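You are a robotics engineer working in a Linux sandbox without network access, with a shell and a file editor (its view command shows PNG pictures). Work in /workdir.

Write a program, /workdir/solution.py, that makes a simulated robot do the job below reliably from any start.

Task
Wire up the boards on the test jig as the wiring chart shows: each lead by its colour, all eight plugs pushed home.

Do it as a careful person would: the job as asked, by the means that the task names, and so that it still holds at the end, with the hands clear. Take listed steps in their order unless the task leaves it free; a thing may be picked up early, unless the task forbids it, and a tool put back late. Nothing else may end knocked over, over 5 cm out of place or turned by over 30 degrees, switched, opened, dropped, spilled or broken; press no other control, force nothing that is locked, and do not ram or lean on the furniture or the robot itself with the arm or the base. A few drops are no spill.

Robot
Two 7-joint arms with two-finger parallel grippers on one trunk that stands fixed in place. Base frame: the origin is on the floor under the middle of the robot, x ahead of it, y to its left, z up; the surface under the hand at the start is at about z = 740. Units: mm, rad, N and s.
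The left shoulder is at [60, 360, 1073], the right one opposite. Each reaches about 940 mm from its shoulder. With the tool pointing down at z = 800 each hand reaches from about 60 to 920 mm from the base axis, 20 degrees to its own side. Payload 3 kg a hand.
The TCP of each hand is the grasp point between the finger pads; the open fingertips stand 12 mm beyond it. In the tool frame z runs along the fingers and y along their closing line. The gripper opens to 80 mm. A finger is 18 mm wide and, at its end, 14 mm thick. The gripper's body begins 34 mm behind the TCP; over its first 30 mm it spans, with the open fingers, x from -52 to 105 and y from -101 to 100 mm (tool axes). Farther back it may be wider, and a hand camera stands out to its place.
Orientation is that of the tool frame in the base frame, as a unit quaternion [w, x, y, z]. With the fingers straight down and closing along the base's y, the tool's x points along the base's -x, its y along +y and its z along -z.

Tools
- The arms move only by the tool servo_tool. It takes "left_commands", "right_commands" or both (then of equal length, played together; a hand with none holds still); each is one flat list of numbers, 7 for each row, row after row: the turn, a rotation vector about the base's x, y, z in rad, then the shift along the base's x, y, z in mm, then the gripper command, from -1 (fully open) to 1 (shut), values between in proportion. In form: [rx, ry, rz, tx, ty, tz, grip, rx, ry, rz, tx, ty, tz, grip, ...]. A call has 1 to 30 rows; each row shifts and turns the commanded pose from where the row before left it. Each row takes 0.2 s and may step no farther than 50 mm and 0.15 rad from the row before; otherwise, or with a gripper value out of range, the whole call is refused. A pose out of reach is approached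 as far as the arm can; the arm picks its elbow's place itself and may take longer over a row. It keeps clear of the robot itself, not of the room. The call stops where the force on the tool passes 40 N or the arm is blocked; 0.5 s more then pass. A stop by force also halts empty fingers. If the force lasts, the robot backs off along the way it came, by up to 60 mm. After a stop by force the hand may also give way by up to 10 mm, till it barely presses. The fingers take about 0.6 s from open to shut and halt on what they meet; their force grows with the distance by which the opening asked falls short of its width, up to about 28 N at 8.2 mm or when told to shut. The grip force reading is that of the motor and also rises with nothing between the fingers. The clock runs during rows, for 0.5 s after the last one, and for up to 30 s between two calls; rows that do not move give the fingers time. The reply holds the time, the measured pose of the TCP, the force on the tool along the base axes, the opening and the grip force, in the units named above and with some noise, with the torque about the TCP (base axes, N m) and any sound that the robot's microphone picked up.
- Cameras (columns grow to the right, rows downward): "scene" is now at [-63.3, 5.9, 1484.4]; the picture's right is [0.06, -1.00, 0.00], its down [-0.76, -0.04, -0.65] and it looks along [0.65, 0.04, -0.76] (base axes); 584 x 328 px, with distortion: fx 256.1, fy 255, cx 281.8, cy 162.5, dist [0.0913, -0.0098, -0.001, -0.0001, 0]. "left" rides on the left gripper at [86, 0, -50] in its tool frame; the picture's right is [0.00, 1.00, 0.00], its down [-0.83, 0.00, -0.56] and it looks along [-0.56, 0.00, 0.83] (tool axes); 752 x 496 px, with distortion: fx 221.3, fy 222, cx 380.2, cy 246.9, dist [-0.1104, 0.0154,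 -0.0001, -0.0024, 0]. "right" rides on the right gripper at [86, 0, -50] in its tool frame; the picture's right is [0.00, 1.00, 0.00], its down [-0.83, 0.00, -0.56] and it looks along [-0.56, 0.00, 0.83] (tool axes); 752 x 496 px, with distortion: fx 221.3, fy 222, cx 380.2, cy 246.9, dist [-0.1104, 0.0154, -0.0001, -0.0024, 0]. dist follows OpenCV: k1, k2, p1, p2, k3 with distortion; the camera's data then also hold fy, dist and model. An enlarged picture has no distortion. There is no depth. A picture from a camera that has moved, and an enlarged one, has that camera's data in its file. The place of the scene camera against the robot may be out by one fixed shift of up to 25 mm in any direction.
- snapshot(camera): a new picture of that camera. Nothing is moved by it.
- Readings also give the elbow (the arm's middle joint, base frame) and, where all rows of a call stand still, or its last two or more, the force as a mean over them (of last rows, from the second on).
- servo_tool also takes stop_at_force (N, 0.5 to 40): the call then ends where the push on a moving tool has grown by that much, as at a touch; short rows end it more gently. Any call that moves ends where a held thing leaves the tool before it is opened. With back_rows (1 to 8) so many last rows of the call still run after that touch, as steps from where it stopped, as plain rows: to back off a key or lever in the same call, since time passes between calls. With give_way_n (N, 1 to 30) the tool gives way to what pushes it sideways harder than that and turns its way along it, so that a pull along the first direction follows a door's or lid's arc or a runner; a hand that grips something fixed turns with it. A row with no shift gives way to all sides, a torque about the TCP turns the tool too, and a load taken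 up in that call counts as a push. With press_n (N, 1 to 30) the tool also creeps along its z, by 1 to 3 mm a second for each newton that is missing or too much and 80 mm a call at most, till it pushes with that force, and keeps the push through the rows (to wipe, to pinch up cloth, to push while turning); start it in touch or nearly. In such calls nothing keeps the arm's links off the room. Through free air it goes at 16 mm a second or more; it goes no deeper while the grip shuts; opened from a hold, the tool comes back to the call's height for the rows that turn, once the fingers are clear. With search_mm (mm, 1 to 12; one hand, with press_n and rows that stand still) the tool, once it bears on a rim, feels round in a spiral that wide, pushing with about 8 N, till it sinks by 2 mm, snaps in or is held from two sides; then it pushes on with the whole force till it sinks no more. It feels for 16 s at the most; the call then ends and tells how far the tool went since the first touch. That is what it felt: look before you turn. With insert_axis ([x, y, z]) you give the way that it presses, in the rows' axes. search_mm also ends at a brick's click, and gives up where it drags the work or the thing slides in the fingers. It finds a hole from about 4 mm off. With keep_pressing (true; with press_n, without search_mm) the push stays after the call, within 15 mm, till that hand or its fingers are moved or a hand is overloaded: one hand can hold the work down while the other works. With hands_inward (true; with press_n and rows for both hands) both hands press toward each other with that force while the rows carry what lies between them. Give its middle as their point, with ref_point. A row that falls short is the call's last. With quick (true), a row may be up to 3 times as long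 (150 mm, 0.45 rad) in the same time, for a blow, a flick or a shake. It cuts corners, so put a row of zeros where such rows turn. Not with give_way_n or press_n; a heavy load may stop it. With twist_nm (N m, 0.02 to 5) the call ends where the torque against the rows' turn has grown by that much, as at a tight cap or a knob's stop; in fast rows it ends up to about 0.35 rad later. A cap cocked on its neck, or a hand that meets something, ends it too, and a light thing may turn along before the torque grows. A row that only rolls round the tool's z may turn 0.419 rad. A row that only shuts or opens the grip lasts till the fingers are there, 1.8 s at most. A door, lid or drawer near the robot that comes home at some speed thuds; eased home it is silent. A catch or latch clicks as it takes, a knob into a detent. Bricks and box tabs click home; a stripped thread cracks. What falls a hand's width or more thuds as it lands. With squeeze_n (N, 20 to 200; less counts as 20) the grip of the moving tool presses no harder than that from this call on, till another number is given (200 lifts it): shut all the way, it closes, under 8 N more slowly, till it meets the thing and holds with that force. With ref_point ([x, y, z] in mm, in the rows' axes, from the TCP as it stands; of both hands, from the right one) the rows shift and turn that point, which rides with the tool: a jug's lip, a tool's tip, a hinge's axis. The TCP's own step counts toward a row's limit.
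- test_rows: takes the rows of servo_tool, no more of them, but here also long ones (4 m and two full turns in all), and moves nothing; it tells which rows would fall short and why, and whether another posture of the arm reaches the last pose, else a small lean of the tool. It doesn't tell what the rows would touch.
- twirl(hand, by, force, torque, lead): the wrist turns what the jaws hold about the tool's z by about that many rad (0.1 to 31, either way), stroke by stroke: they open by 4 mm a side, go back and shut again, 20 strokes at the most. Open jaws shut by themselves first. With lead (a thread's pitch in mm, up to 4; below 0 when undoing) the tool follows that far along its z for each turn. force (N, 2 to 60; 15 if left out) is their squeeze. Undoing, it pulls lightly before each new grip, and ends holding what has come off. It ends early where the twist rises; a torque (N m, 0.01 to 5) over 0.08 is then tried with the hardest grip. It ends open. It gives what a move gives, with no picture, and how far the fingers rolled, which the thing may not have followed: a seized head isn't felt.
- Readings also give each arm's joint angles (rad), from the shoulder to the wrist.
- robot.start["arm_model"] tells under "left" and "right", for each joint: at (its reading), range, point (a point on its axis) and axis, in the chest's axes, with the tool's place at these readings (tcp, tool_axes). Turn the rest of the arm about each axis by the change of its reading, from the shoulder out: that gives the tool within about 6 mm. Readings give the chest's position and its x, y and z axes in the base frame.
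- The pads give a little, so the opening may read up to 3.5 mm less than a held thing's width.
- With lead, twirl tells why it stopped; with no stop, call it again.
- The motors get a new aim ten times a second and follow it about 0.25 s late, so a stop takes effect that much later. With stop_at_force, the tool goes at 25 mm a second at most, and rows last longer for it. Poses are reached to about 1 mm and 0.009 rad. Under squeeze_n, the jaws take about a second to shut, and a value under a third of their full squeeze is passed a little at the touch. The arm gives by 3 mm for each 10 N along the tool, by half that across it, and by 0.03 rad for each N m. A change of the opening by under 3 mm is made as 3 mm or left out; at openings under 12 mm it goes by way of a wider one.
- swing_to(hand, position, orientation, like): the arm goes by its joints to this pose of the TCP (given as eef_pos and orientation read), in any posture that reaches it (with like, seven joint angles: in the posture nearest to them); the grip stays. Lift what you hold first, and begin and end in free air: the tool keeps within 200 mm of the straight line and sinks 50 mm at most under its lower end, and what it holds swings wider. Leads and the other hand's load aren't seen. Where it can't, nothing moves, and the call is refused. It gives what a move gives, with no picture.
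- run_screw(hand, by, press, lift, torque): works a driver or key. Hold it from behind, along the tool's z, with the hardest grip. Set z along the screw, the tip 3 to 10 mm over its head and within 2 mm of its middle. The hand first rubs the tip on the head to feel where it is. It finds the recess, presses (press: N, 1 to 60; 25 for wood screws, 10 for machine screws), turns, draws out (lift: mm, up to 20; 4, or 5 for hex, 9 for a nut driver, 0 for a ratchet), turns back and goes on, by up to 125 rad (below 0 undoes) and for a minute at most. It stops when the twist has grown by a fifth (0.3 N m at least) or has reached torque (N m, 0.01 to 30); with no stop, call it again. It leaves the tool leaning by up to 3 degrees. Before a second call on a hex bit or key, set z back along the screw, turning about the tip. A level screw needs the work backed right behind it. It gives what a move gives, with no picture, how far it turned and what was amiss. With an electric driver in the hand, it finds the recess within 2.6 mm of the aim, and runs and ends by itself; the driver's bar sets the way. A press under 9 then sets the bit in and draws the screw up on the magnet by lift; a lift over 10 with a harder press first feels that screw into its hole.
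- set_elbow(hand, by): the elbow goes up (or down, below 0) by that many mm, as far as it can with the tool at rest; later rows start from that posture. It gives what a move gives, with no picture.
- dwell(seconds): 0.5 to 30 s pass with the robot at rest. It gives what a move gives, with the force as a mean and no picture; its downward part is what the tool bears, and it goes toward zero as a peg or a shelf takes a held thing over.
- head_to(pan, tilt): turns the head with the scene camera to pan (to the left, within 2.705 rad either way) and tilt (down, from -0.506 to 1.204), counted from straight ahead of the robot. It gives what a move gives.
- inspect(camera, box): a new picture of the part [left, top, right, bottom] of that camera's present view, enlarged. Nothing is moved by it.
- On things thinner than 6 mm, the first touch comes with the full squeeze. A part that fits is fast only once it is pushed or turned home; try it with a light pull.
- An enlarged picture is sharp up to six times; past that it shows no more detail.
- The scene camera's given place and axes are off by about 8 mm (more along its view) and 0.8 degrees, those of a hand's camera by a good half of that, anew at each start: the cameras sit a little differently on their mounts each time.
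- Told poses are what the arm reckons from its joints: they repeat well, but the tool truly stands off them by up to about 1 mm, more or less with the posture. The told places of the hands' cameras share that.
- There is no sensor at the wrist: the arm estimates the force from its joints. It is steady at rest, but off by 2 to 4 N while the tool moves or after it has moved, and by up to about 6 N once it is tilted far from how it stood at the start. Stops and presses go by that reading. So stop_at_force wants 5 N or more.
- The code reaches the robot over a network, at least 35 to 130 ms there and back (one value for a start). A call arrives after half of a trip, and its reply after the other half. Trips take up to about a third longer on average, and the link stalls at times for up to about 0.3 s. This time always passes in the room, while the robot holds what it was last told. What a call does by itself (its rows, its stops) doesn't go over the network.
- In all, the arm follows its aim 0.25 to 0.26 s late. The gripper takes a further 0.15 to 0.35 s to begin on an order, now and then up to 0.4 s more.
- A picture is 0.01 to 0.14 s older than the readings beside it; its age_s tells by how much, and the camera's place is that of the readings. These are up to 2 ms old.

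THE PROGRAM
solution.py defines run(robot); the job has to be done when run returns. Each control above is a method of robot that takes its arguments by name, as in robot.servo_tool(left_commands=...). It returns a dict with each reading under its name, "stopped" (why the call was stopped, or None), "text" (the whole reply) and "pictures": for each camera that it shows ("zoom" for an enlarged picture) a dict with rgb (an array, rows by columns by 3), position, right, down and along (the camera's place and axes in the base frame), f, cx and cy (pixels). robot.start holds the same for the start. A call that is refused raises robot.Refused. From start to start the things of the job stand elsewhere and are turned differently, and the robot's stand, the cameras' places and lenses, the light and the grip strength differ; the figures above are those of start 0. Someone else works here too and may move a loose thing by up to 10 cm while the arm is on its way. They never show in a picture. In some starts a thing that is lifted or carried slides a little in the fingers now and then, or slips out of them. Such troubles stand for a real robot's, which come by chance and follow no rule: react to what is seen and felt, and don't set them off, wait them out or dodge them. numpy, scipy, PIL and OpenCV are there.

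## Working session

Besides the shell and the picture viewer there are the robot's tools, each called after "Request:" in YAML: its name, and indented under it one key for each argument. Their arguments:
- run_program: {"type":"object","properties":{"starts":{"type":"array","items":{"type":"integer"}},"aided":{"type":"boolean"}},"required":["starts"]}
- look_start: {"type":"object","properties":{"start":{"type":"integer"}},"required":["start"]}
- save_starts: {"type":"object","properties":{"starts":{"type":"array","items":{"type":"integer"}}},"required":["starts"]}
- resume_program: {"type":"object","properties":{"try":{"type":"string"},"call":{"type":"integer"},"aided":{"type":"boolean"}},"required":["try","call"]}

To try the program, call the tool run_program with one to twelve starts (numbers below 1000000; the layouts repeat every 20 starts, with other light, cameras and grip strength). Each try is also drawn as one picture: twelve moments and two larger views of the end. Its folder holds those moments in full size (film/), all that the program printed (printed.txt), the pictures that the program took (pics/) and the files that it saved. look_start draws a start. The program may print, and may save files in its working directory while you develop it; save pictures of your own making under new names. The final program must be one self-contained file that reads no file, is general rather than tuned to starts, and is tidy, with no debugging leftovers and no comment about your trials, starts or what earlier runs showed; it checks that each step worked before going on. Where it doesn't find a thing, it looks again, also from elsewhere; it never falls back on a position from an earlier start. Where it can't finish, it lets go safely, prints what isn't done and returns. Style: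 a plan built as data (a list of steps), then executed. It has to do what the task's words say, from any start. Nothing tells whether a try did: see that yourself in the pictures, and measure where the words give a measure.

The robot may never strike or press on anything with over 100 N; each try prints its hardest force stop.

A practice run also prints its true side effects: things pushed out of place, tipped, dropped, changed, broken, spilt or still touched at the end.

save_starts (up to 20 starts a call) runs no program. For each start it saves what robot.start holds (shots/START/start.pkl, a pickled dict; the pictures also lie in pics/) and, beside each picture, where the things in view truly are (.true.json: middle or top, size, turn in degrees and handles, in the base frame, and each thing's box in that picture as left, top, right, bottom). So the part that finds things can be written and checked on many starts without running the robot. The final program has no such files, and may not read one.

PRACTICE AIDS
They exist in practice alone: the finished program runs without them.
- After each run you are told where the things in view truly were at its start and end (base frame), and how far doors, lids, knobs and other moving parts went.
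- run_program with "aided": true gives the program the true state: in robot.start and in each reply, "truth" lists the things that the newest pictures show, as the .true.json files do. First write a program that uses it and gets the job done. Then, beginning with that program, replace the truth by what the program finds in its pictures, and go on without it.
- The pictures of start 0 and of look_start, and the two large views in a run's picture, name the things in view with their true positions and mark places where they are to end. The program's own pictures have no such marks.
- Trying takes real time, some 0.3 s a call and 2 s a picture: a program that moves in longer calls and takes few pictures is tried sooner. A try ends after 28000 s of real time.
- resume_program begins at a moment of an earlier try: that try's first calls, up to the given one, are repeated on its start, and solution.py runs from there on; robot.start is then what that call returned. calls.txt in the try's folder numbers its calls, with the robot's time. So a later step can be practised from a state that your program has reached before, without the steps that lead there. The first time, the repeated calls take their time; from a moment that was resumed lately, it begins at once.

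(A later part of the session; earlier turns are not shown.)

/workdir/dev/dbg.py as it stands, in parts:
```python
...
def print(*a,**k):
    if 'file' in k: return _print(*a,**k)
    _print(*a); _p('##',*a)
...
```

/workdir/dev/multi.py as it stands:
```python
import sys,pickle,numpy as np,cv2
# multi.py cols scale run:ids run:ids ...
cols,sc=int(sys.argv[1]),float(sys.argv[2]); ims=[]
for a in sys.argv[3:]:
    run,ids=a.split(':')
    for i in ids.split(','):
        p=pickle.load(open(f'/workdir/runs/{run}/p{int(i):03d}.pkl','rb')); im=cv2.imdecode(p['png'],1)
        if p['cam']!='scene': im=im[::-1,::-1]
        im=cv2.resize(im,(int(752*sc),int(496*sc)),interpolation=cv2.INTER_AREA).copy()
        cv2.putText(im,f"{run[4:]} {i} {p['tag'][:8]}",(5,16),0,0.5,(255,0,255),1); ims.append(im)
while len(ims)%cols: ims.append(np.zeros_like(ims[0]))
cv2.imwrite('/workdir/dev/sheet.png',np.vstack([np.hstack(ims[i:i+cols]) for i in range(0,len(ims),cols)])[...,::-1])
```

Request:
run_program:
  starts: [51,36,25,24,46,37,39,30]

```text
start 51: the program ran to its end; ended at 504 s after 312 calls; force stops 0; side effects: none; picture: runs/021_start51/film.png
truly, at the start (base frame, mm): yellow lead middle [475.0, 169.0, 744.0]; yellow plug middle [549.0, 244.0, 747.0], turned -64.0 degrees; yellow plug middle [579.0, 179.0, 747.0], turned -65.0 degrees; orange lead middle [557.0, 177.0, 743.0]; orange plug middle [651.0, 224.0, 747.0], turned -84.0 degrees; orange plug middle [659.0, 152.0, 747.0], turned -84.0 degrees; blue lead middle [537.0, -11.0, 743.0]; blue plug middle [642.0, -19.0, 747.0], turned -115.0 degrees; blue plug middle [611.0, -85.0, 747.0], turned -115.0 degrees; green lead middle [539.0, -190.0, 743.0]; green plug middle [646.0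, -187.0, 747.0], turned -108.0 degrees; green plug middle [624.0, -255.0, 747.0], turned -108.0 degrees; cloth middle [599.0, -576.0, 760.0], its own corners [[507.0, -542.0, 753.0], [544.0, -590.0, 741.0], [655.0, -671.0, 743.0], [600.0, -502.0, 741.0]], 23% lying open; wiring chart middle [898.0, 16.0, 873.0], turned -90.0 degrees
truly, at the end (base frame, mm): yellow lead middle [589.0, 214.0, 758.0]; yellow plug middle [684.0, 274.0, 773.0], turned -90.0 degrees; yellow plug middle [684.0, 154.0, 772.0], turned -90.0 degrees; orange lead middle [587.0, 75.0, 758.0]; orange plug middle [685.0, 104.0, 772.0], turned -90.0 degrees; orange plug middle [685.0, 46.0, 772.0], turned -90.0 degrees; blue lead middle [587.0, -135.0, 757.0]; blue plug middle [684.0, -98.0, 772.0], turned -90.0 degrees; blue plug middle [684.0, -171.0, 772.0], turned -90.0 degrees; green lead middle [602.0, -156.0, 763.0]; green plug middle [687.0, -50.0, 772.0], turned -90.0 degrees; green plug middle [687.0, -261.0, 772.0], turned -90.0 degrees; cloth middle [599.0, -576.0, 760.0], its own corners [[507.0, -542.0, 753.0], [544.0, -590.0, 741.0], [655.0, -671.0, 743.0], [600.0, -502.0, 741.0]], 23% lying open
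All eight plugs are home.
~G J H ~C E D C A G K ?K ?J ?H ?G ?E ?D ?C ?A | t 501.5 pics 97 elbow 368.0

start 36: the program ran to its end; ended at 654 s after 427 calls; force stops 0; side effects: none; picture: runs/021_start36/film.png
truly, at the start (base frame, mm): yellow lead middle [471.0, 123.0, 743.0]; yellow plug middle [575.0, 139.0, 747.0], turned -101.0 degrees; yellow plug middle [562.0, 73.0, 747.0], turned -97.0 degrees; orange lead middle [593.0, 115.0, 744.0]; orange plug middle [677.0, 190.0, 747.0], turned -104.0 degrees; orange plug middle [660.0, 120.0, 747.0], turned -102.0 degrees; blue lead middle [596.0, 7.0, 743.0]; blue plug middle [700.0, -9.0, 747.0], turned -119.0 degrees; blue plug middle [665.0, -72.0, 747.0], turned -119.0 degrees; green lead middle [547.0, -131.0, 743.0]; green plug middle [654.0, -132.0, 747.0], turned -110.0 degrees; green plug middle [630.0, -200.0, 747.0], turned -110.0 degrees
truly, at the end (base frame, mm): yellow lead middle [639.0, 213.0, 758.0]; yellow plug middle [734.0, 274.0, 773.0], turned -90.0 degrees; yellow plug middle [735.0, 154.0, 772.0], turned -90.0 degrees; orange lead middle [672.0, 18.0, 759.0]; orange plug middle [735.0, 104.0, 773.0], turned -90.0 degrees; orange plug middle [735.0, 46.0, 772.0], turned -90.0 degrees; blue lead middle [637.0, -135.0, 757.0]; blue plug middle [734.0, -98.0, 772.0], turned -90.0 degrees; blue plug middle [734.0, -171.0, 772.0], turned -89.0 degrees; green lead middle [674.0, -159.0, 772.0]; green plug middle [737.0, -50.0, 772.0], turned -90.0 degrees; green plug middle [737.0, -261.0, 772.0], turned -90.0 degrees; cloth middle [649.0, -576.0, 760.0], its own corners [[557.0, -542.0, 753.0], [594.0, -590.0, 741.0], [705.0, -671.0, 743.0], [650.0, -502.0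, 741.0]], 23% lying open
Taking stock again: the right hand was stopped: stopped in row 3 (right hand): the force on the tool changed by as much as was asked; the commanded pose now lies on the row's line, as far along as the tool got
All eight plugs are home.
~J ~H G K ~A pull ~C E D C A J H H pull H ?K ?J ?H ?G POP ?K ?J ?H ?G ?E ?D ?C ?A | t 651.1 pics 130 elbow 389.1

start 25: the program ran to its end; ended at 508 s after 315 calls; force stops 0; side effects: none; picture: runs/021_start25/film.png
truly, at the start (base frame, mm): yellow lead middle [367.0, 228.0, 743.0]; yellow plug middle [467.0, 263.0, 747.0], turned -90.0 degrees; yellow plug middle [465.0, 191.0, 747.0], turned -91.0 degrees; orange lead middle [448.0, 201.0, 743.0]; orange plug middle [553.0, 195.0, 747.0], turned -113.0 degrees; orange plug middle [525.0, 129.0, 747.0], turned -113.0 degrees; blue lead middle [423.0, 42.0, 743.0]; blue plug middle [528.0, 41.0, 747.0], turned -111.0 degrees; blue plug middle [503.0, -27.0, 747.0], turned -111.0 degrees; green lead middle [408.0, -163.0, 743.0]; green plug middle [514.0, -147.0, 747.0], turned -101.0 degrees; green plug middle [500.0, -217.0, 747.0], turned -101.0 degrees; wiring chart middle [853.0, 64.0, 873.0], turned -88.0 degrees
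truly, at the end (base frame, mm): yellow lead middle [539.0, 264.0, 758.0]; yellow plug middle [634.0, 324.0, 773.0], turned -91.0 degrees; yellow plug middle [634.0, 204.0, 773.0], turned -90.0 degrees; orange lead middle [537.0, 127.0, 758.0]; orange plug middle [635.0, 154.0, 772.0], turned -90.0 degrees; orange plug middle [635.0, 95.0, 773.0], turned -90.0 degrees; blue lead middle [537.0, -86.0, 759.0]; blue plug middle [634.0, -48.0, 772.0], turned -90.0 degrees; blue plug middle [634.0, -122.0, 773.0], turned -89.0 degrees; green lead middle [553.0, -107.0, 757.0]; green plug middle [637.0, -1.0, 772.0], turned -90.0 degrees; green plug middle [637.0, -211.0, 772.0], turned -90.0 degrees; cloth middle [549.0, -526.0, 760.0], its own corners [[457.0, -492.0, 753.0], [493.0, -541.0, 741.0], [605.0, -622.0, 743.0], [549.0, -452.0, 741.0]], 23% lying open
All eight plugs are home.
~J K G ~D A C H J D E ?A ?C ?D ?E ?G ?H ?J ?K | t 505.7 pics 97 elbow 372.9

start 24: the program ran to its end; ended at 473 s after 311 calls; force stops 0; side effects: none; picture: runs/021_start24/film.png
truly, at the start (base frame, mm): yellow lead middle [387.0, 217.0, 743.0]; yellow plug middle [460.0, 293.0, 747.0], turned -64.0 degrees; yellow plug middle [492.0, 228.0, 747.0], turned -64.0 degrees; orange lead middle [438.0, 65.0, 743.0]; orange plug middle [532.0, 113.0, 747.0], turned -83.0 degrees; orange plug middle [541.0, 42.0, 747.0], turned -83.0 degrees; blue lead middle [443.0, -41.0, 743.0]; blue plug middle [537.0, 1.0, 747.0], turned -82.0 degrees; blue plug middle [546.0, -70.0, 747.0], turned -82.0 degrees; green lead middle [293.0, -94.0, 741.0]; green plug middle [399.0, -81.0, 747.0], turned -102.0 degrees; green plug middle [384.0, -152.0, 747.0],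 turned -102.0 degrees; wiring chart middle [801.0, 38.0, 873.0], turned -91.0 degrees
truly, at the end (base frame, mm): yellow lead middle [489.0, 264.0, 758.0]; yellow plug middle [584.0, 324.0, 773.0], turned -90.0 degrees; yellow plug middle [584.0, 204.0, 773.0], turned -90.0 degrees; orange lead middle [487.0, 126.0, 758.0]; orange plug middle [585.0, 154.0, 772.0], turned -90.0 degrees; orange plug middle [585.0, 96.0, 772.0], turned -90.0 degrees; blue lead middle [487.0, -80.0, 757.0]; blue plug middle [584.0, -49.0, 772.0], turned -89.0 degrees; blue plug middle [584.0, -121.0, 772.0], turned -90.0 degrees; green lead middle [501.0, -106.0, 763.0]; green plug middle [587.0, 0.0, 772.0], turned -90.0 degrees; green plug middle [587.0, -211.0, 772.0], turned -90.0 degrees; cloth middle [499.0, -526.0, 760.0], its own corners [[407.0, -492.0, 753.0], [444.0, -541.0, 741.0], [555.0, -621.0, 743.0], [500.0, -452.0, 741.0]], 23% lying open
All eight plugs are home.
~G J H pull H A C D E K G ?K ?J ?H ?G ?E ?D ?C ?A | t 471.2 pics 97 elbow 371.0

start 46: the program ran to its end; ended at 515 s after 314 calls; force stops 0; side effects: none; picture: runs/021_start46/film.png
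truly, at the start (base frame, mm): yellow lead middle [506.0, 266.0, 743.0]; yellow plug middle [610.0, 281.0, 747.0], turned -102.0 degrees; yellow plug middle [595.0, 210.0, 747.0], turned -102.0 degrees; orange lead middle [492.0, 70.0, 743.0]; orange plug middle [570.0, 140.0, 747.0], turned -68.0 degrees; orange plug middle [598.0, 74.0, 747.0], turned -68.0 degrees; blue lead middle [494.0, -91.0, 743.0]; blue plug middle [583.0, -79.0, 747.0], turned -89.0 degrees; blue plug middle [584.0, -151.0, 747.0], turned -89.0 degrees; green lead middle [404.0, -122.0, 742.0]; green plug middle [504.0, -83.0, 747.0], turned -88.0 degrees; green plug middle [506.0, -155.0, 747.0], turned -88.0 degrees; wiring chart middle [898.0, 4.0, 873.0], turned -90.0 degrees
truly, at the end (base frame, mm): yellow lead middle [589.0, 213.0, 757.0]; yellow plug middle [684.0, 274.0, 772.0], turned -90.0 degrees; yellow plug middle [685.0, 154.0, 772.0], turned -90.0 degrees; orange lead middle [587.0, 72.0, 759.0]; orange plug middle [684.0, 103.0, 773.0], turned -88.0 degrees; orange plug middle [684.0, 45.0, 773.0], turned -88.0 degrees; blue lead middle [596.0, -111.0, 757.0]; blue plug middle [684.0, -98.0, 772.0], turned -90.0 degrees; blue plug middle [684.0, -171.0, 773.0], turned -89.0 degrees; green lead middle [602.0, -155.0, 762.0]; green plug middle [687.0, -50.0, 772.0], turned -90.0 degrees; green plug middle [687.0, -261.0, 772.0], turned -90.0 degrees; cloth middle [599.0, -576.0, 760.0], its own corners [[507.0, -542.0, 753.0], [544.0, -590.0, 741.0], [655.0, -671.0, 743.0], [600.0, -502.0, 741.0]], 23% lying open
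All eight plugs are home.
~G ~K J H E D C A G K ?K ?J ?H ?G ?E ?D ?C ?A | t 512.4 pics 97 elbow 363.0

start 37: the program ran to its end; ended at 714 s after 452 calls; force stops 0; side effects: none; picture: runs/021_start37/film.png
truly, at the start (base frame, mm): yellow lead middle [473.0, 266.0, 743.0]; yellow plug middle [573.0, 296.0, 747.0], turned -93.0 degrees; yellow plug middle [569.0, 224.0, 747.0], turned -93.0 degrees; orange lead middle [454.0, 12.0, 743.0]; orange plug middle [538.0, 76.0, 747.0], turned -73.0 degrees; orange plug middle [560.0, 7.0, 747.0], turned -72.0 degrees; blue lead middle [544.0, 16.0, 743.0]; blue plug middle [647.0, -3.0, 747.0], turned -121.0 degrees; blue plug middle [611.0, -65.0, 747.0], turned -121.0 degrees; green lead middle [446.0, -221.0, 743.0]; green plug middle [546.0, -182.0, 747.0], turned -88.0 degrees; green plug middle [548.0, -254.0, 747.0], turned -88.0 degrees; cloth middle [599.0, -576.0, 760.0], its own corners [[507.0, -542.0, 753.0], [544.0, -590.0, 741.0], [655.0, -671.0, 743.0], [600.0, -502.0, 741.0]], 23% lying open
truly, at the end (base frame, mm): yellow lead middle [589.0, 213.0, 758.0]; yellow plug middle [684.0, 274.0, 773.0], turned -90.0 degrees; yellow plug middle [684.0, 154.0, 773.0], turned -90.0 degrees; orange lead middle [587.0, 77.0, 758.0]; orange plug middle [684.0, 104.0, 773.0], turned -90.0 degrees; orange plug middle [684.0, 46.0, 772.0], turned -91.0 degrees; blue lead middle [600.0, -68.0, 758.0]; blue plug middle [667.0, -125.0, 758.0], turned -159.0 degrees; blue plug middle [684.0, -98.0, 772.0], turned -90.0 degrees; green lead middle [602.0, -156.0, 761.0]; green plug middle [687.0, -50.0, 772.0], turned -89.0 degrees; green plug middle [687.0, -261.0, 772.0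], turned -90.0 degrees; cloth middle [599.0, -576.0, 760.0], its own corners [[507.0, -542.0, 753.0], [544.0, -590.0, 741.0], [655.0, -671.0, 743.0], [600.0, -502.0, 741.0]], 23% lying open
Taking stock again: the right hand was stopped: stopped in row 1 (right hand): the force on the tool changed by as much as was asked; the commanded pose now lies on the row's line, as far along as the tool got
Taking stock again: the fingers met something over the blue plug
Taking stock again: the right hand was stopped: stopped in row 1 (right hand): the force on the tool changed by as much as was asked; the commanded pose now lies on the row's line, as far along as the tool got
Taking stock again: the right hand was stopped: stopped in row 1 (right hand): the force on the tool changed by as much as was asked; the commanded pose now lies on the row's line, as far along as the tool got
Taking stock again: the right hand was stopped: stopped in row 1 (right hand): the force on the tool changed by as much as was asked; the commanded pose now lies on the row's line, as far along as the tool got
Not done: blue in J
D E C A ~G H J pull J pull POP J ~H pull H J pull J J pull J G K ?K ?H POP ?K ?H ?G ?E ?D ?C ?A | t 711.1 pics 145 elbow 372.1

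start 39: the program ran to its end; ended at 581 s after 361 calls; force stops 0; side effects: none; picture: runs/021_start39/film.png
truly, at the start (base frame, mm): yellow lead middle [535.0, 152.0, 743.0]; yellow plug middle [600.0, 235.0, 747.0], turned -58.0 degrees; yellow plug middle [638.0, 174.0, 747.0], turned -58.0 degrees; orange lead middle [464.0, 30.0, 743.0]; orange plug middle [560.0, 74.0, 747.0], turned -86.0 degrees; orange plug middle [565.0, 2.0, 747.0], turned -86.0 degrees; blue lead middle [547.0, -41.0, 743.0]; blue plug middle [650.0, -8.0, 747.0], turned -97.0 degrees; blue plug middle [641.0, -80.0, 747.0], turned -97.0 degrees; green lead middle [498.0, -172.0, 743.0]; green plug middle [605.0, -179.0, 747.0], turned -113.0 degrees; green plug middle [576.0, -245.0, 747.0], turned -113.0 degrees; cloth middle [599.0, -576.0, 760.0], its own corners [[507.0, -542.0, 753.0], [543.0, -591.0, 741.0], [655.0, -672.0, 743.0], [599.0, -502.0, 741.0]], 23% lying open
truly, at the end (base frame, mm): yellow lead middle [589.0, 213.0, 757.0]; yellow plug middle [685.0, 273.0, 772.0], turned -90.0 degrees; yellow plug middle [685.0, 153.0, 772.0], turned -90.0 degrees; orange lead middle [587.0, 76.0, 758.0]; orange plug middle [685.0, 104.0, 772.0], turned -90.0 degrees; orange plug middle [684.0, 46.0, 773.0], turned -92.0 degrees; blue lead middle [595.0, -133.0, 759.0]; blue plug middle [684.0, -171.0, 772.0], turned -91.0 degrees; blue plug middle [684.0, -99.0, 773.0], turned -88.0 degrees; green lead middle [602.0, -157.0, 759.0]; green plug middle [687.0, -51.0, 772.0], turned -89.0 degrees; green plug middle [687.0, -261.0, 772.0], turned -90.0 degrees; cloth middle [599.0, -576.0, 760.0], its own corners [[507.0, -542.0, 753.0],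 [543.0, -591.0, 741.0], [655.0, -672.0, 743.0], [599.0, -502.0, 741.0]], 23% lying open
All eight plugs are home.
~J G K E pull A C D E H J pull POP J H ?K ?J ?H ?G ?E ?D ?C ?A | t 578.6 pics 109 elbow 372.0

start 30: the program ran to its end; ended at 478 s after 296 calls; force stops 0; side effects: none; picture: runs/021_start30/film.png
truly, at the start (base frame, mm): yellow lead middle [454.0, 268.0, 743.0]; yellow plug middle [559.0, 262.0, 747.0], turned -113.0 degrees; yellow plug middle [531.0, 196.0, 747.0], turned -113.0 degrees; orange lead middle [538.0, 83.0, 743.0]; orange plug middle [634.0, 125.0, 747.0], turned -87.0 degrees; orange plug middle [638.0, 53.0, 747.0], turned -87.0 degrees; blue lead middle [522.0, -122.0, 743.0]; blue plug middle [589.0, -49.0, 747.0], turned -54.0 degrees; blue plug middle [631.0, -107.0, 747.0], turned -54.0 degrees; green lead middle [427.0, -201.0, 743.0]; green plug middle [529.0, -168.0, 747.0], turned -91.0 degrees; green plug middle [527.0, -240.0, 747.0], turned -91.0 degrees; wiring chart middle [900.0, 81.0, 873.0], turned -90.0 degrees
truly, at the end (base frame, mm): yellow lead middle [589.0, 214.0, 758.0]; yellow plug middle [684.0, 274.0, 773.0], turned -90.0 degrees; yellow plug middle [685.0, 154.0, 772.0], turned -90.0 degrees; orange lead middle [587.0, 75.0, 758.0]; orange plug middle [685.0, 104.0, 772.0], turned -90.0 degrees; orange plug middle [685.0, 46.0, 772.0], turned -90.0 degrees; blue lead middle [589.0, -120.0, 758.0]; blue plug middle [684.0, -98.0, 772.0], turned -90.0 degrees; blue plug middle [684.0, -171.0, 773.0], turned -89.0 degrees; green lead middle [601.0, -156.0, 763.0]; green plug middle [687.0, -50.0, 772.0], turned -90.0 degrees; green plug middle [687.0, -261.0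, 772.0], turned -90.0 degrees; cloth middle [599.0, -576.0, 760.0], its own corners [[507.0, -542.0, 753.0], [544.0, -590.0, 741.0], [655.0, -671.0, 743.0], [600.0, -502.0, 741.0]], 23% lying open
All eight plugs are home.
~G J H E D C A K G ?K ?J ?H ?G ?E ?D ?C ?A | t 475.3 pics 92 elbow 371.9
```

```bash
cd /workdir/dev; cat > steps.py <<'E'
import sys,re
# list steps with the ids of the right-half survey picture before and the hover picture
out=[];last=None
for l in open(f'/workdir/runs/{sys.argv[1]}/log.txt'):
    m=re.match(r' +\[pic (\d+) (\w+) (\w+)',l)
    if m:
        if m[3]=='survey': last=(int(m[1])-1,int(m[1]))
        if m[3]=='hover': hv=m[1]
    m=re.match(r'STEP (\w+) (\w) (\w+)',l)
    if m and m[1]!='make_sure': cur=f'{m[1][:4]} {m[2]} {m[3][0]} sv{last}'
    m=re.match(r' +hover \w+ (\[.*?\]) (y\S+) (p\S+) \[(.*)\] (\w+)',l)
    if m: print(cur,'hv',hv,m[2],m[3],' '.join(m[4].split()),m[5])
    if l.startswith('##') or 'PULL' in l or 'pop' in l: print('     ',l.strip()[:60])
E
python3 steps.py 021_start37 | sed -n 5,40p
```

```text
move G r sv(42, 43) hv 46 y2 p-0 0. 0. 0. 0. 0. 0. 0. 0. 0. 0. 0. 0. False
plug H r sv(47, 48) hv 51 y-30 p-0 0. 0. 0. 0. 0. 0. 0. 0. 0. 0. 0. 1. False
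plug J r sv(54, 55) hv 58 y40 p0 130.8 67.2 206.2 130.3 66.5 205.5 2.2 1.9 1.3 1. 1.9 1. False
      PULL
plug J r sv(59, 60) hv 63 y51 p1 302.6 201.8 381.4 301.4 201.2 375.4 49.3 2.8 48.5 1.3 5.7 4.3 True
      PULL
      [call 217 right [640.1, -117.6, 764.8] F [-2.9, -1.7, -0.3] 
plug J r sv(64, 65) hv 68 y66 p-0 172.7 249.3 84.7 152.2 223.8 71.9 329.1 141.2 306.6 135.4 5.6 6.4 True
      ## Taking stock again: the right hand was stopped: stopped i
move H r sv(75, 76) hv 79 y67 p0 169.1 255.2 74.7 145.2 223.8 62. 342.9 137.1 311.7 129.3 1.9 4.3 True
      PULL
plug H r sv(80, 81) hv 84 y91 p-0 30.1 83.8 2. 24. 70. 0.9 225. 256.1 196.6 235.6 79.5 6.8 True
plug J r sv(87, 88) hv 91 y-58 p-37 12.9 14.8 25.5 3.7 3.1 14.4 56.9 126.5 29. 78. 154.5 97.5 True
      PULL
      ## Taking stock again: the fingers met something over the bl
plug J r sv(92, 93) hv 96 y-57 p-31 51. 48.2 87.8 34.7 28.7 70.6 113.9 241.2 81. 192.1 239.8 114.5 True
      ## Taking stock again: the right hand was stopped: stopped i
plug J r sv(97, 98) hv 101 y-57 p-31 53.5 52.3 89. 37.2 32.4 72.2 122.8 257.2 89.2 208.8 250.7 117.3 True
      PULL
      ## Taking stock again: the right hand was stopped: stopped i
plug J r sv(102, 103) hv 106 y-57 p-31 47.8 48. 80.6 31.8 28.4 64.1 118.4 250.8 85. 201.8 246.7 117. True
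      ## Taking stock again: the right hand was stopped: stopped i
plug G r sv(107, 108) hv 111 y13 p-0 0. 0. 0. 0. 0. 0. 0. 0. 0. 0. 0. 0. False
plug K r sv(114, 115) hv 118 y-85 p0 0. 0. 0. 0. 0. 0. 0. 0. 0. 0. 0. 0. False
plug K r sv(114, 115) hv 127 y-0 p6 1.1 13.1 0.9 0. 4.5 0. 81. 150.4 55. 116.1 66. 4.8 True
      [call 406 right [657.7, -99.2, 777.2] F [-1.2, -2.0, -1.8] o
      ## Not done: blue in J
      ## D E C A ~G H J pull J pull POP J ~H pull H J pull J J pul
```

```bash
cd /workdir/dev; python3 steps.py 021_start39 | tail -8;  python3 steps.py 021_start36 | tail -9; python3 multi.py 3 0.56 021_start37:48,55,58,60,65,76,88,91,93
```

```text
plug H r sv(66, 67) hv 70 y-16 p-0 0. 0. 0. 0. 0. 0. 0. 0. 0. 0. 0. 0. False
plug J r sv(73, 74) hv 77 y77 p0 14.9 17.6 10.5 14.1 16.7 9.6 18.6 14.8 17.7 13.8 7.5 4.2 True
      PULL
      [call 263 right [611.3, -97.7, 756.4] F [2.3, 1.1, 10.3] ope
plug J r sv(78, 79) hv 82 y33 p-0 0. 0. 0. 0. 0. 0. 0.1 36.5 0. 27.2 145.3 150.7 False
plug H r sv(85, 86) hv 89 y90 p-0 3.6 2.5 4.2 2.6 1.6 3.3 0.9 0. 0. 0. 0. 0. False
      ## All eight plugs are home.
      ## ~J G K E pull A C D E H J pull POP J H ?K ?J ?H ?G ?E ?D 
plug H r sv(83, 84) hv 87 y20 p-0 5. 7.2 3.7 4.1 6.3 2.8 6. 1. 5.2 0. 0.7 0. False
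      ## Taking stock again: the right hand was stopped: stopped i
plug H r sv(88, 89) hv 92 y20 p-0 2.5 2.4 3.6 1.6 1.5 2.8 1.6 0. 0.6 0. 0. 0. False
      PULL
plug H r sv(93, 94) hv 97 y47 p-0 0. 0. 0. 0. 0. 0. 0. 0. 0. 0. 0. 0. False
plug H r sv(93, 94) hv 110 y1 p-0 0. 0. 0. 0. 0. 0. 0. 0. 0. 0. 1. 1. False
      [call 377 right [705.6, -51.6, 779.0] F [3.5, 0.2, -0.8] ope
      ## All eight plugs are home.
      ## ~J ~H G K ~A pull ~C E D C A J H H pull H ?K ?J ?H ?G POP
```

View /workdir/dev/sheet.png

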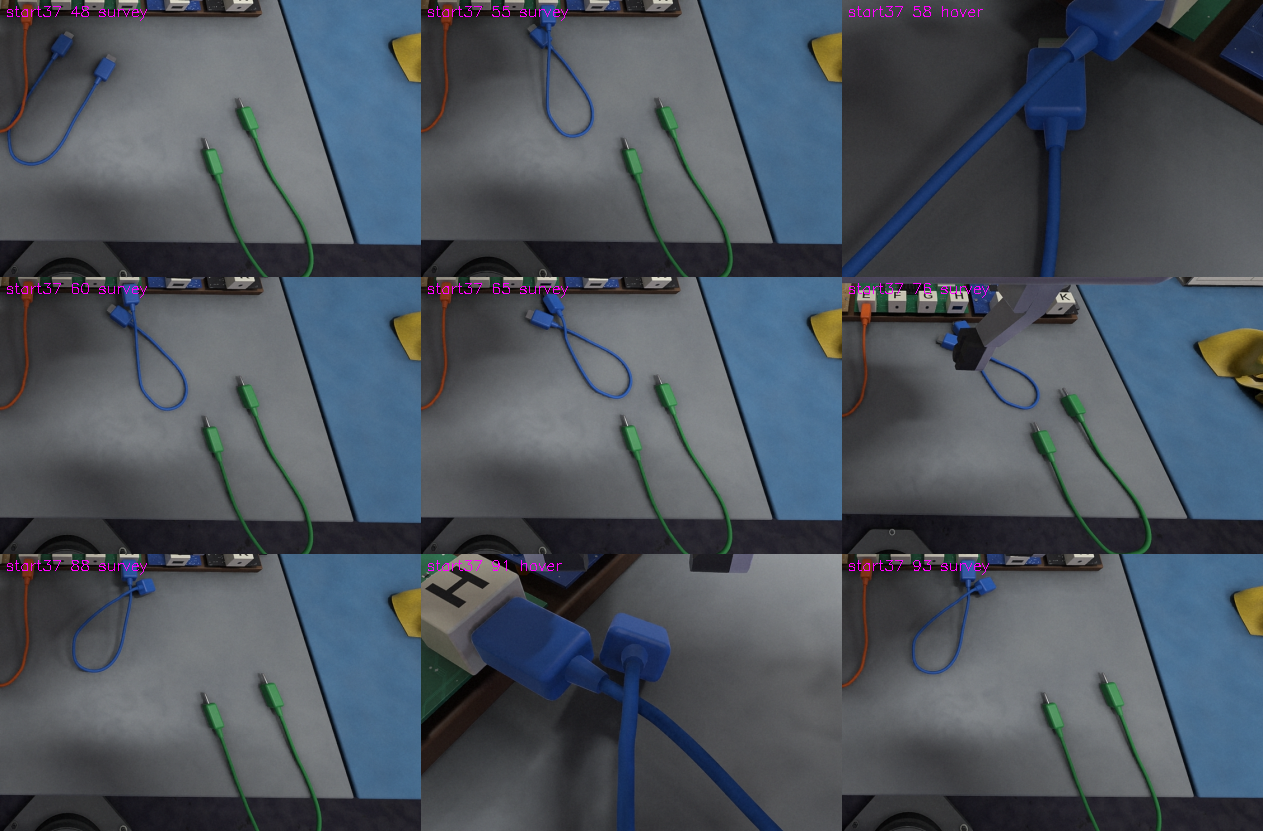

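```bash
cd /workdir && wc -l src/*.py && cat src/a_head.py src/g_plan.py
```

```text
  149 src/a_head.py
  173 src/b_jig.py
  171 src/c_plug.py
   95 src/d_find.py
  222 src/e_hand.py
  193 src/f_handle.py
  286 src/g_plan.py
 1289 total
"""Wire up the boards on the test jig as the wiring chart shows.

Each hand calibrates its camera on the jig's sockets, and the chart is read.
Then the plugs go in one by one: find them from above, choose one that lies
free, take it by its sides, see how it sits in the fingers, and push it home.
All lengths are in mm, angles in rad, places in the robot's base frame.
"""
from collections import Counter
from dataclasses import dataclass, field
from functools import cached_property
from itertools import permutations

import cv2
import numpy as np
from scipy.optimize import least_squares
from scipy.spatial.transform import Rotation

# The jig: each socket's place along the row (to the left of its middle) and its kind.
SOCKETS = {
    "A": (267.5, "barrel"), "B": (197.5, "barrel"), "C": (147.5, "barrel"),
    "D": (97.5, "barrel"), "E": (39.5, "barrel"), "F": (-8.5, "jack"),
    "G": (-56.5, "jack"), "H": (-104.5, "flat"), "J": (-177.5, "flat"),
    "K": (-267.5, "jack"),
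}
HOLE_SIZE = {"barrel": (6.3, 6.3), "jack": (4.3, 4.3), "flat": (16.3, 6.2)}
HOLE_HEIGHT = 31.7          # of the sockets' axes over the table
TABLE_Z = 740.0             # first guess; each hand measures it with the jig
ROOM_AHEAD, ROOM_ASIDE = 115.0, 480.0       # how far from the row's middle a low hand may stand

# The leads: hue range in degrees, least saturation, kind of plug, width of its body, length of its pin.
LEADS = {
    "yellow": dict(hue=(35, 68), vivid=0.4, kind="barrel", width=14.0, pin=10.0),
    "orange": dict(hue=(5, 31), vivid=0.5, kind="barrel", width=14.0, pin=10.0),
    "blue": dict(hue=(210, 240), vivid=0.4, kind="flat", width=21.0, pin=9.0),
    "green": dict(hue=(100, 165), vivid=0.28, kind="jack", width=14.0, pin=14.0),
}
BODY_LENGTH, BODY_HEIGHT, BODY_ROUNDING = 30.0, 14.0, 3.35
SLEEVE_LENGTH, SLEEVE_RADII = 10.0, (4.15, 2.9)
CORD_RADIUS, CORD_LENGTH = 2.2, 310.0

# The robot.
SIDE = {"left": 1, "right": -1}
SHOULDER = np.array([60.0, 360.0])
REACH = 795.0               # from the shoulder, seen from above, with the fingers down
MOST_LEAN, REACH_PER_LEAN = 0.2, 125.0      # leaning the fingers forward adds to the reach
PARKING = {"left": (470.0, 285.0, 1080.0), "right": (480.0, -360.0, 1060.0)}
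WRIST_RANGE = 2.7           # either way from the middle of its range
HAND_CORNERS = np.array([[x, y, 0.0] for x in (-105, 52) for y in (-101, 101)])
FINGERTIP = 12.0            # beyond the TCP
FINGER_WIDTH, FINGER_THICKNESS = 18.0, 14.0
UP = np.array([0.0, 0.0, 1.0])

# Handling. A grip is the TCP's place along the plug and over its axis; the high grips
# keep the fingertips over cords that lie flat, and the tail grips serve to pull a plug clear.
BODY_GRIPS = [(-2.0, 7.0), (-6.0, 7.0), (2.5, 7.0), (-2.0, 10.0), (-6.0, 10.0), (2.5, 10.0)]
TAIL_GRIPS = [(-14.0, 7.0), (-25.0, 7.0), (-14.0, 10.0), (-25.0, 10.0), (-35.0, 6.5), (-45.0, 6.5)]
FINGER_GAP = 3.0            # on each side of a plug, before the fingers shut
CARRY_HEIGHT = 58.0         # of the TCP over the table
MOST_PITCH = 0.22           # of the tool, near the table and the jig
TOUCH_FORCE = 14.0
SEATING_FORCES = (22.0, 28.0, 28.0)
HOME_SLACK = (0.9, 3.2)     # of a plug's tail when the plug is home: along the socket and across it
MOST_ATTEMPTS = 7           # for each socket


class Trouble(Exception):
    """A step did not work out; the message says how."""


# ---------------------------------------------------------------- geometry

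def turned(yaw=0.0, pitch=0.0, roll=0.0):
    """Axes whose x heads along yaw and rises by pitch."""
    return Rotation.from_euler("xyz", [roll, -pitch, yaw]).as_matrix()


def fingers_down(yaw=0.0, pitch=0.0):
    """The tool's axes with the fingers down and the camera looking along yaw."""
    return turned(yaw, pitch) @ np.diag([-1.0, 1.0, -1.0])


def heading(direction):
    return float(np.arctan2(direction[1], direction[0]))


def wrapped(angle):
    return (angle + np.pi) % (2 * np.pi) - np.pi


def disc(diameter):
    size = int(diameter) | 1
    return cv2.getStructuringElement(cv2.MORPH_ELLIPSE, (size, size))


class View:
    """A picture with its camera; mount corrects the camera's told place and axes."""

    def __init__(self, picture, mount=None):
        self.picture = picture
        self.rgb = picture["rgb"]
        self.focal = np.array([picture["f"], picture.get("fy", picture["f"])], float)
        self.centre = np.array([picture["cx"], picture["cy"]], float)
        self.dist = np.array(picture.get("dist", np.zeros(5)), float)
        told = np.array([picture["right"], picture["down"], picture["along"]], float).T
        u, _, vt = np.linalg.svd(told)
        self.told_axes = u @ vt
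        self.remount(np.zeros(6) if mount is None else mount)

    @cached_property
    def masks(self):
        return colour_masks(self.rgb)

    def remount(self, mount):
        self.place = np.array(self.picture["position"], float) + self.told_axes @ mount[:3]
        self.axes = self.told_axes @ Rotation.from_rotvec(mount[3:]).as_matrix()

    def project(self, points):
        local = (np.asarray(points, float) - self.place) @ self.axes
        depth = np.maximum(local[..., 2], 1e-3)
        x, y = local[..., 0] / depth, local[..., 1] / depth
        if self.dist.any():
            k1, k2, p1, p2, k3 = self.dist
            r2 = np.minimum(x * x + y * y, 9.0)
            radial = 1 + k1 * r2 + k2 * r2 ** 2 + k3 * r2 ** 3
            x, y = (x * radial + 2 * p1 * x * y + p2 * (r2 + 2 * x * x),
                    y * radial + p1 * (r2 + 2 * y * y) + 2 * p2 * x * y)
        return np.stack([x, y], -1) * self.focal + self.centre

    def on_plane(self, pixels, point, normal):
        """Where the rays through pixels of an enlarged picture meet a plane."""
        flat = (np.asarray(pixels, float) - self.centre) / self.focal
        rays = np.concatenate([flat, np.ones(flat.shape[:-1] + (1,))], -1) @ self.axes.T
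        return self.place + rays * ((point - self.place) @ normal / (rays @ normal))[..., None]

    def scale(self, point):
        """Pixels to the mm at a point."""
        return self.focal[0] / max((point - self.place) @ self.axes[:, 2], 1.0)

    def shows(self, points, margin=0):
        pixels = self.project(points)
        size = np.array(self.rgb.shape[1::-1])
        return np.all((pixels >= margin) & (pixels <= size - 1 - margin), -1)

    def sample(self, image, points):
        """The values of an image of this view at a grid of points."""
        pixels = self.project(points).astype(np.float32)
        return cv2.remap(image, pixels[..., 0], pixels[..., 1], cv2.INTER_LINEAR)


# ---------------------------------------------------------------- the plan

@dataclass
class Job:
    """What is to be done and how far it has got."""
    rig: Rig
    colours: dict = field(default_factory=dict)         # the colour that belongs in each socket
    checked: set = field(default_factory=set)           # sockets whose plug was seen home since a lead last moved
    attempts: Counter = field(default_factory=Counter)
    set_aside: Counter = field(default_factory=Counter)


@dataclass
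class Bench:
    """What a survey found: the plugs in sockets and those on the table, by the socket they belong in."""
    jig: Jig
    socketed: dict
    loose: dict
    clutter: dict           # for each colour, points of the table that its lead covers


@dataclass
class Step:
    """An action gives True if it has left the leads as they were."""
    action: object
    hand: Hand
    letter: str = None
    plug: Plug = None
    spot: np.ndarray = None


def survey(job):
    """Look over the table from above, and from other places while a plug is missing."""
    hand = job.rig.active
    jig, views, found = hand.jig, [], {colour: [] for colour in LEADS}
    hand.set_opening(80, wait=False)
    for ahead, left, up in ((-200, 30, 300), (-170, 200, 230), (-170, -130, 230), (-260, 0, 200)):
        hand.put_eye(jig.at(ahead, left * hand.side, up), jig.yaw, -0.25)
        for middle in (175, -175):
            views.append(hand.look(box_round(jig.at(-150, middle, -20), jig.axes, [150, 225, 12])))
            for colour in LEADS:
                found[colour] += lying_plugs(views[-1], jig, colour)
        socketed = {letter: jig.seated(letter, colour) for letter, colour in job.colours.items()}
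        socketed = {letter: plug for letter, plug in socketed.items()
                    if max(shows_colour(view, plug.moved([-4, 0, 0, 0, 0, 0])) for view in views) > 0.7}
        loose = {}
        for colour in LEADS:
            letters = [letter for letter in SOCKETS if job.colours.get(letter) == colour and letter not in socketed]
            plugs = []
            for _, plug in sorted(found[colour], key=lambda pair: -pair[0]):
                if all(np.linalg.norm(plug.place - other.place) > 13 for other in plugs):
                    plugs.append(plug)
            loose.update(zip(letters, sorted(plugs[:len(letters)], key=lambda plug: -jig.local(plug.place)[1])))
        if len(socketed) + len(loose) == len(job.colours):
            break
    grid = table_grid(jig, CORD_RADIUS, 4.0)
    clutter = {colour: grid[sum(view.sample(view.masks[colour].astype(np.float32), grid) for view in views[:2]) > 0.5]
               for colour in LEADS}
    return Bench(jig, socketed, loose, clutter)


def hanging_loop(job, jig, colour):
    """How a lead's cord will lie, seen from above, once both its plugs are home."""
    first, second = (jig.seated(letter, colour) for letter in job.colours if job.colours[letter] == colour)
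    share = np.linspace(0, 1, 50)[:, None]
    weights = np.hstack([(1 - share) ** 3, 3 * share * (1 - share) ** 2, 3 * share ** 2 * (1 - share), share ** 3])
    for bulge in range(40, 300, 5):
        path = weights @ [plug.at([-25.0 - back, 0.0, 0.0])
                          for plug, back in ((first, 0), (first, bulge), (second, bulge), (second, 0))]
        if np.linalg.norm(np.diff(path, axis=0), axis=1).sum() > CORD_LENGTH:
            break
    return path


def lead_zone(job, bench, colour):
    """Points of the table that a lead encloses, sweeps on its way to the jig, or hangs over in the end."""
    loop, cord = hanging_loop(job, bench.jig, colour), bench.clutter[colour]
    ends = [plug.place for plug in (*bench.loose.values(), *bench.socketed.values()) if plug.colour == colour]
    cord = cord[sum((np.linalg.norm(cord - end, axis=1) for end in ends), np.zeros(len(cord))) < CORD_LENGTH + 80]
    hull = cv2.convexHull(np.vstack([cord, loop])[:, :2].astype(np.float32))
    grid = table_grid(bench.jig, 0.0, 8.0).reshape(-1, 3)
    return np.vstack([loop, grid[[cv2.pointPolygonTest(hull, (x, y), True) > 28 for x, y, _ in grid]]])


def nearness(places, zones, width):
    """For each place, 1 where it lies on a point of the zones, falling to 0 beyond width."""
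    points = np.concatenate([np.empty((0, 3)), *zones])
    gaps = np.linalg.norm(places[..., None, :2] - points[:, :2], axis=-1)
    return np.exp(-(gaps.min(-1, initial=np.inf) / width) ** 2)


def order_leads(job, bench, waiting, zones):
    """The order of the leads in which the fewest plugs come to lie under a cord before their turn."""
    def haste(letter):
        begun = any(plug.colour == job.colours[letter] for plug in bench.socketed.values())
        handy = hand_for(job, bench.loose[letter]) is job.rig.active
        return 0.6 * begun + 0.01 * handy - 0.15 * job.attempts[letter]

    def cost(order):
        return sum(nearness(bench.loose[letter].place, [zones[c] for c in order[:k]], 40) + k * haste(letter)
                   for k, colour in enumerate(order) for letter in waiting[colour])

    return min(permutations(waiting), key=cost)


def order_ends(job, bench, letters, zones):
    """Which plug of a lead goes first: the more crowded one, unless its cord would drag or cover the other."""
    def cost(order):
        first, second = bench.loose[order[0]], bench.loose[order[-1]]
        behind = np.array([bench.jig.at(-back, SOCKETS[order[0]][0]) for back in range(40, 140, 10)])
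        dragging = max(np.linalg.norm(second.place - behind[0]) / CORD_LENGTH - 0.7, 0.0)
        return (nearness(second.place, zones, 70) + 0.5 * nearness(second.place, [behind], 40) + 2 * dragging
                - nearness(first.place, zones, 70) + 0.2 * job.attempts[order[0]])

    return min(permutations(letters), key=cost)


def hand_for(job, *plugs):
    return max(job.rig.hands.values(), key=lambda hand: min(hand.ease(plug) for plug in plugs))


def free_spot(job, bench, letter, zones):
    """A place for a plug to wait: close by, within reach, clear of other leads, and on its own side of its mate."""
    jig, plug = bench.jig, bench.loose[letter]
    spots = np.array([jig.at(ahead, left, BODY_HEIGHT / 2 - HOLE_HEIGHT)
                      for ahead in range(-220, -59, 10) for left in range(-310, 311, 10)])
    others = [points for colour, points in bench.clutter.items() if colour != plug.colour]
    hands = hand_for(job, plug), hand_for(job, jig.seated(letter, plug.colour))
    crossing = np.max([nearness(way, others, 20) for way in np.linspace(spots, plug.place, 8)], 0)
    cost = (1.5 * nearness(spots, zones, 45) + nearness(spots, others, 25) + 0.7 * crossing
            + (np.linalg.norm(spots - plug.place, axis=1) / 220) ** 2
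            + np.abs(jig.local(spots)[:, 1] - SOCKETS[letter][0]) / 350
            + 10 * sum(hand.spare_reach(spots) < 15 for hand in hands))
    for name, mate in bench.loose.items():
        if mate.colour == plug.colour and name != letter:
            apart = (spots - mate.place) @ jig.axes[:, 1] * np.sign(SOCKETS[letter][0] - SOCKETS[name][0])
            cost += np.clip((50 - apart) / 30, 0, 1.5)
    return spots[cost.argmin()]


def make_plan(job, bench):
    """The steps from the bench as it is to the finished job."""
    jig, waiting, plan = bench.jig, {}, []
    for letter, plug in bench.loose.items():
        if job.attempts[letter] < MOST_ATTEMPTS:
            waiting.setdefault(plug.colour, []).append(letter)
    zones = {colour: lead_zone(job, bench, colour) for colour in LEADS}
    order = order_leads(job, bench, waiting, zones)
    begun = {plug.colour for plug in bench.socketed.values()}

    def zones_before(colour):
        return [zones[other] for other in LEADS if other not in order[order.index(colour):]]

    for k, colour in enumerate(order):
        for letter in (letter for later in order[k + 1:] if later not in begun for letter in waiting[later]):
            plug = bench.loose[letter]
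            if nearness(plug.place, [zones[colour]], 40) > 0.35 and not job.set_aside[letter]:
                spot = free_spot(job, bench, letter, zones_before(plug.colour))
                plan.append(Step(move_aside, hand_for(job, plug), letter, plug, spot))
        for letter in order_ends(job, bench, waiting[colour], zones_before(colour)):
            plug, seated = bench.loose[letter], jig.seated(letter, colour)
            hand = hand_for(job, seated, plug)
            if min(hand.ease(plug), hand.ease(seated)) < 0:
                spot = free_spot(job, bench, letter, zones_before(colour))
                plan.append(Step(move_aside, hand_for(job, plug), letter, plug, spot))
            plan.append(Step(plug_in, hand, letter, plug))
    letters = sorted([*bench.socketed, *sum(waiting.values(), [])], reverse=job.rig.active.side < 0)
    return plan + [Step(make_sure, hand_for(job, jig.seated(letter, job.colours[letter])), letter) for letter in letters]


# ---------------------------------------------------------------- the steps

def pull_clear(hand, plug, grip):
    """Draw a plug backward from under or beside what crowds it."""
    take(hand, plug, grip)
    room = hand.jig.local(plug.place)[0] + 255
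    hand.shift(7 * UP)
    hand.shift(-np.clip(room, 15, 55) * turned(plug.yaw)[:, 0], pace=2.5, stop_at_force=6.0)
    hand.shift(-6 * UP, stop_at_force=TOUCH_FORCE)
    release(hand)


def pick_up(job, step, lean=0.0):
    """Take a loose plug by its body. If there is no room for that, pull it clear and give False."""
    job.attempts[step.letter] += 1
    job.checked.clear()
    plug, around = hover(step.hand, *measure_lying(step.hand, step.plug))
    grip = around.freest(BODY_GRIPS)
    if around.hindrance(grip) >= 1 and (job.attempts[step.letter] + around.cord_behind) % 2:
        pull_clear(step.hand, plug, around.freest(TAIL_GRIPS))
        return False
    take(step.hand, plug, grip, lean)
    return True


def move_aside(job, step):
    job.set_aside[step.letter] += 1
    if pick_up(job, step):
        carry(step.hand, step.spot)
        put_down(step.hand)
    return False


def plug_in(job, step):
    hand = step.hand
    if pick_up(job, step, hand.lean_for(hand.jig.seated(step.letter, step.plug.colour).place)):
        carry(hand, hand.jig.at(-55.0, SOCKETS[step.letter][0]))
        insert(hand, step.letter)
        release(hand)
    return False


def make_sure(job, step):
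    """See that a plug is home; if it isn't, take it out and put it in afresh."""
    hand, letter = step.hand, step.letter
    plug, views = measure_socketed(hand, letter, job.colours[letter])
    if plug is not None and is_home(hand.jig, plug, letter):
        job.checked.add(letter)
        return True
    if job.attempts[letter] >= MOST_ATTEMPTS:
        return True
    job.attempts[letter] += 1
    job.checked.clear()
    if plug is None:
        raise Trouble(f"no plug was made out in {letter}")
    take(hand, hover(hand, plug, views)[0], BODY_GRIPS[0], hand.lean_for(plug.place))
    withdraw(hand)
    insert(hand, letter)
    release(hand)
    return False


def measure_jig(job, step):
    calibrate(step.hand)
    return True


def learn_wiring(job, step):
    job.colours = {letter: colour for colour, letters in read_wiring(job.rig).items() for letter in letters}
    return True


def let_go(hand):
    """Leave whatever the hand holds in its socket or on the table, and rise."""
    if hand.jig is None:
        return
    if hand.held is not None and hand.opening > 1:
        plug = hand.held.out_of(hand)
        if not any(in_socket(hand.jig, plug, letter) and hand.jig.local(plug.tip)[0] > 3 for letter in SOCKETS):
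            put_down(hand)
    release(hand)


def execute(job, plan):
    """Take the steps until one has moved a lead or failed; True if the plan was seen through."""
    for step in plan:
        try:
            job.rig.take_turn(step.hand)
            if not step.action(job, step):
                return False
        except (Trouble, job.rig.robot.Refused) as trouble:
            print(f"Taking stock again: {trouble}")
            let_go(step.hand)
            return False
    return True


def run(robot):
    job = Job(Rig(robot))
    left, right = job.rig.hands.values()
    preparation = [Step(measure_jig, left), Step(measure_jig, right), Step(learn_wiring, right)]
    try:
        if any(execute(job, preparation) for _ in range(3)):
            any(execute(job, make_plan(job, survey(job))) for _ in range(40))
    except (Trouble, robot.Refused) as trouble:
        print(f"Stopping: {trouble}")
    for hand in (left, right):
        let_go(hand)
        hand.park()
    undone = [f"{colour} in {letter}" for letter, colour in job.colours.items() if letter not in job.checked]
    if not job.colours:
        print("Not done: no lead is plugged in.")
    elif undone:
        print("Not done: " + ", ".join(undone))
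    else:
        print("All eight plugs are home.")
```

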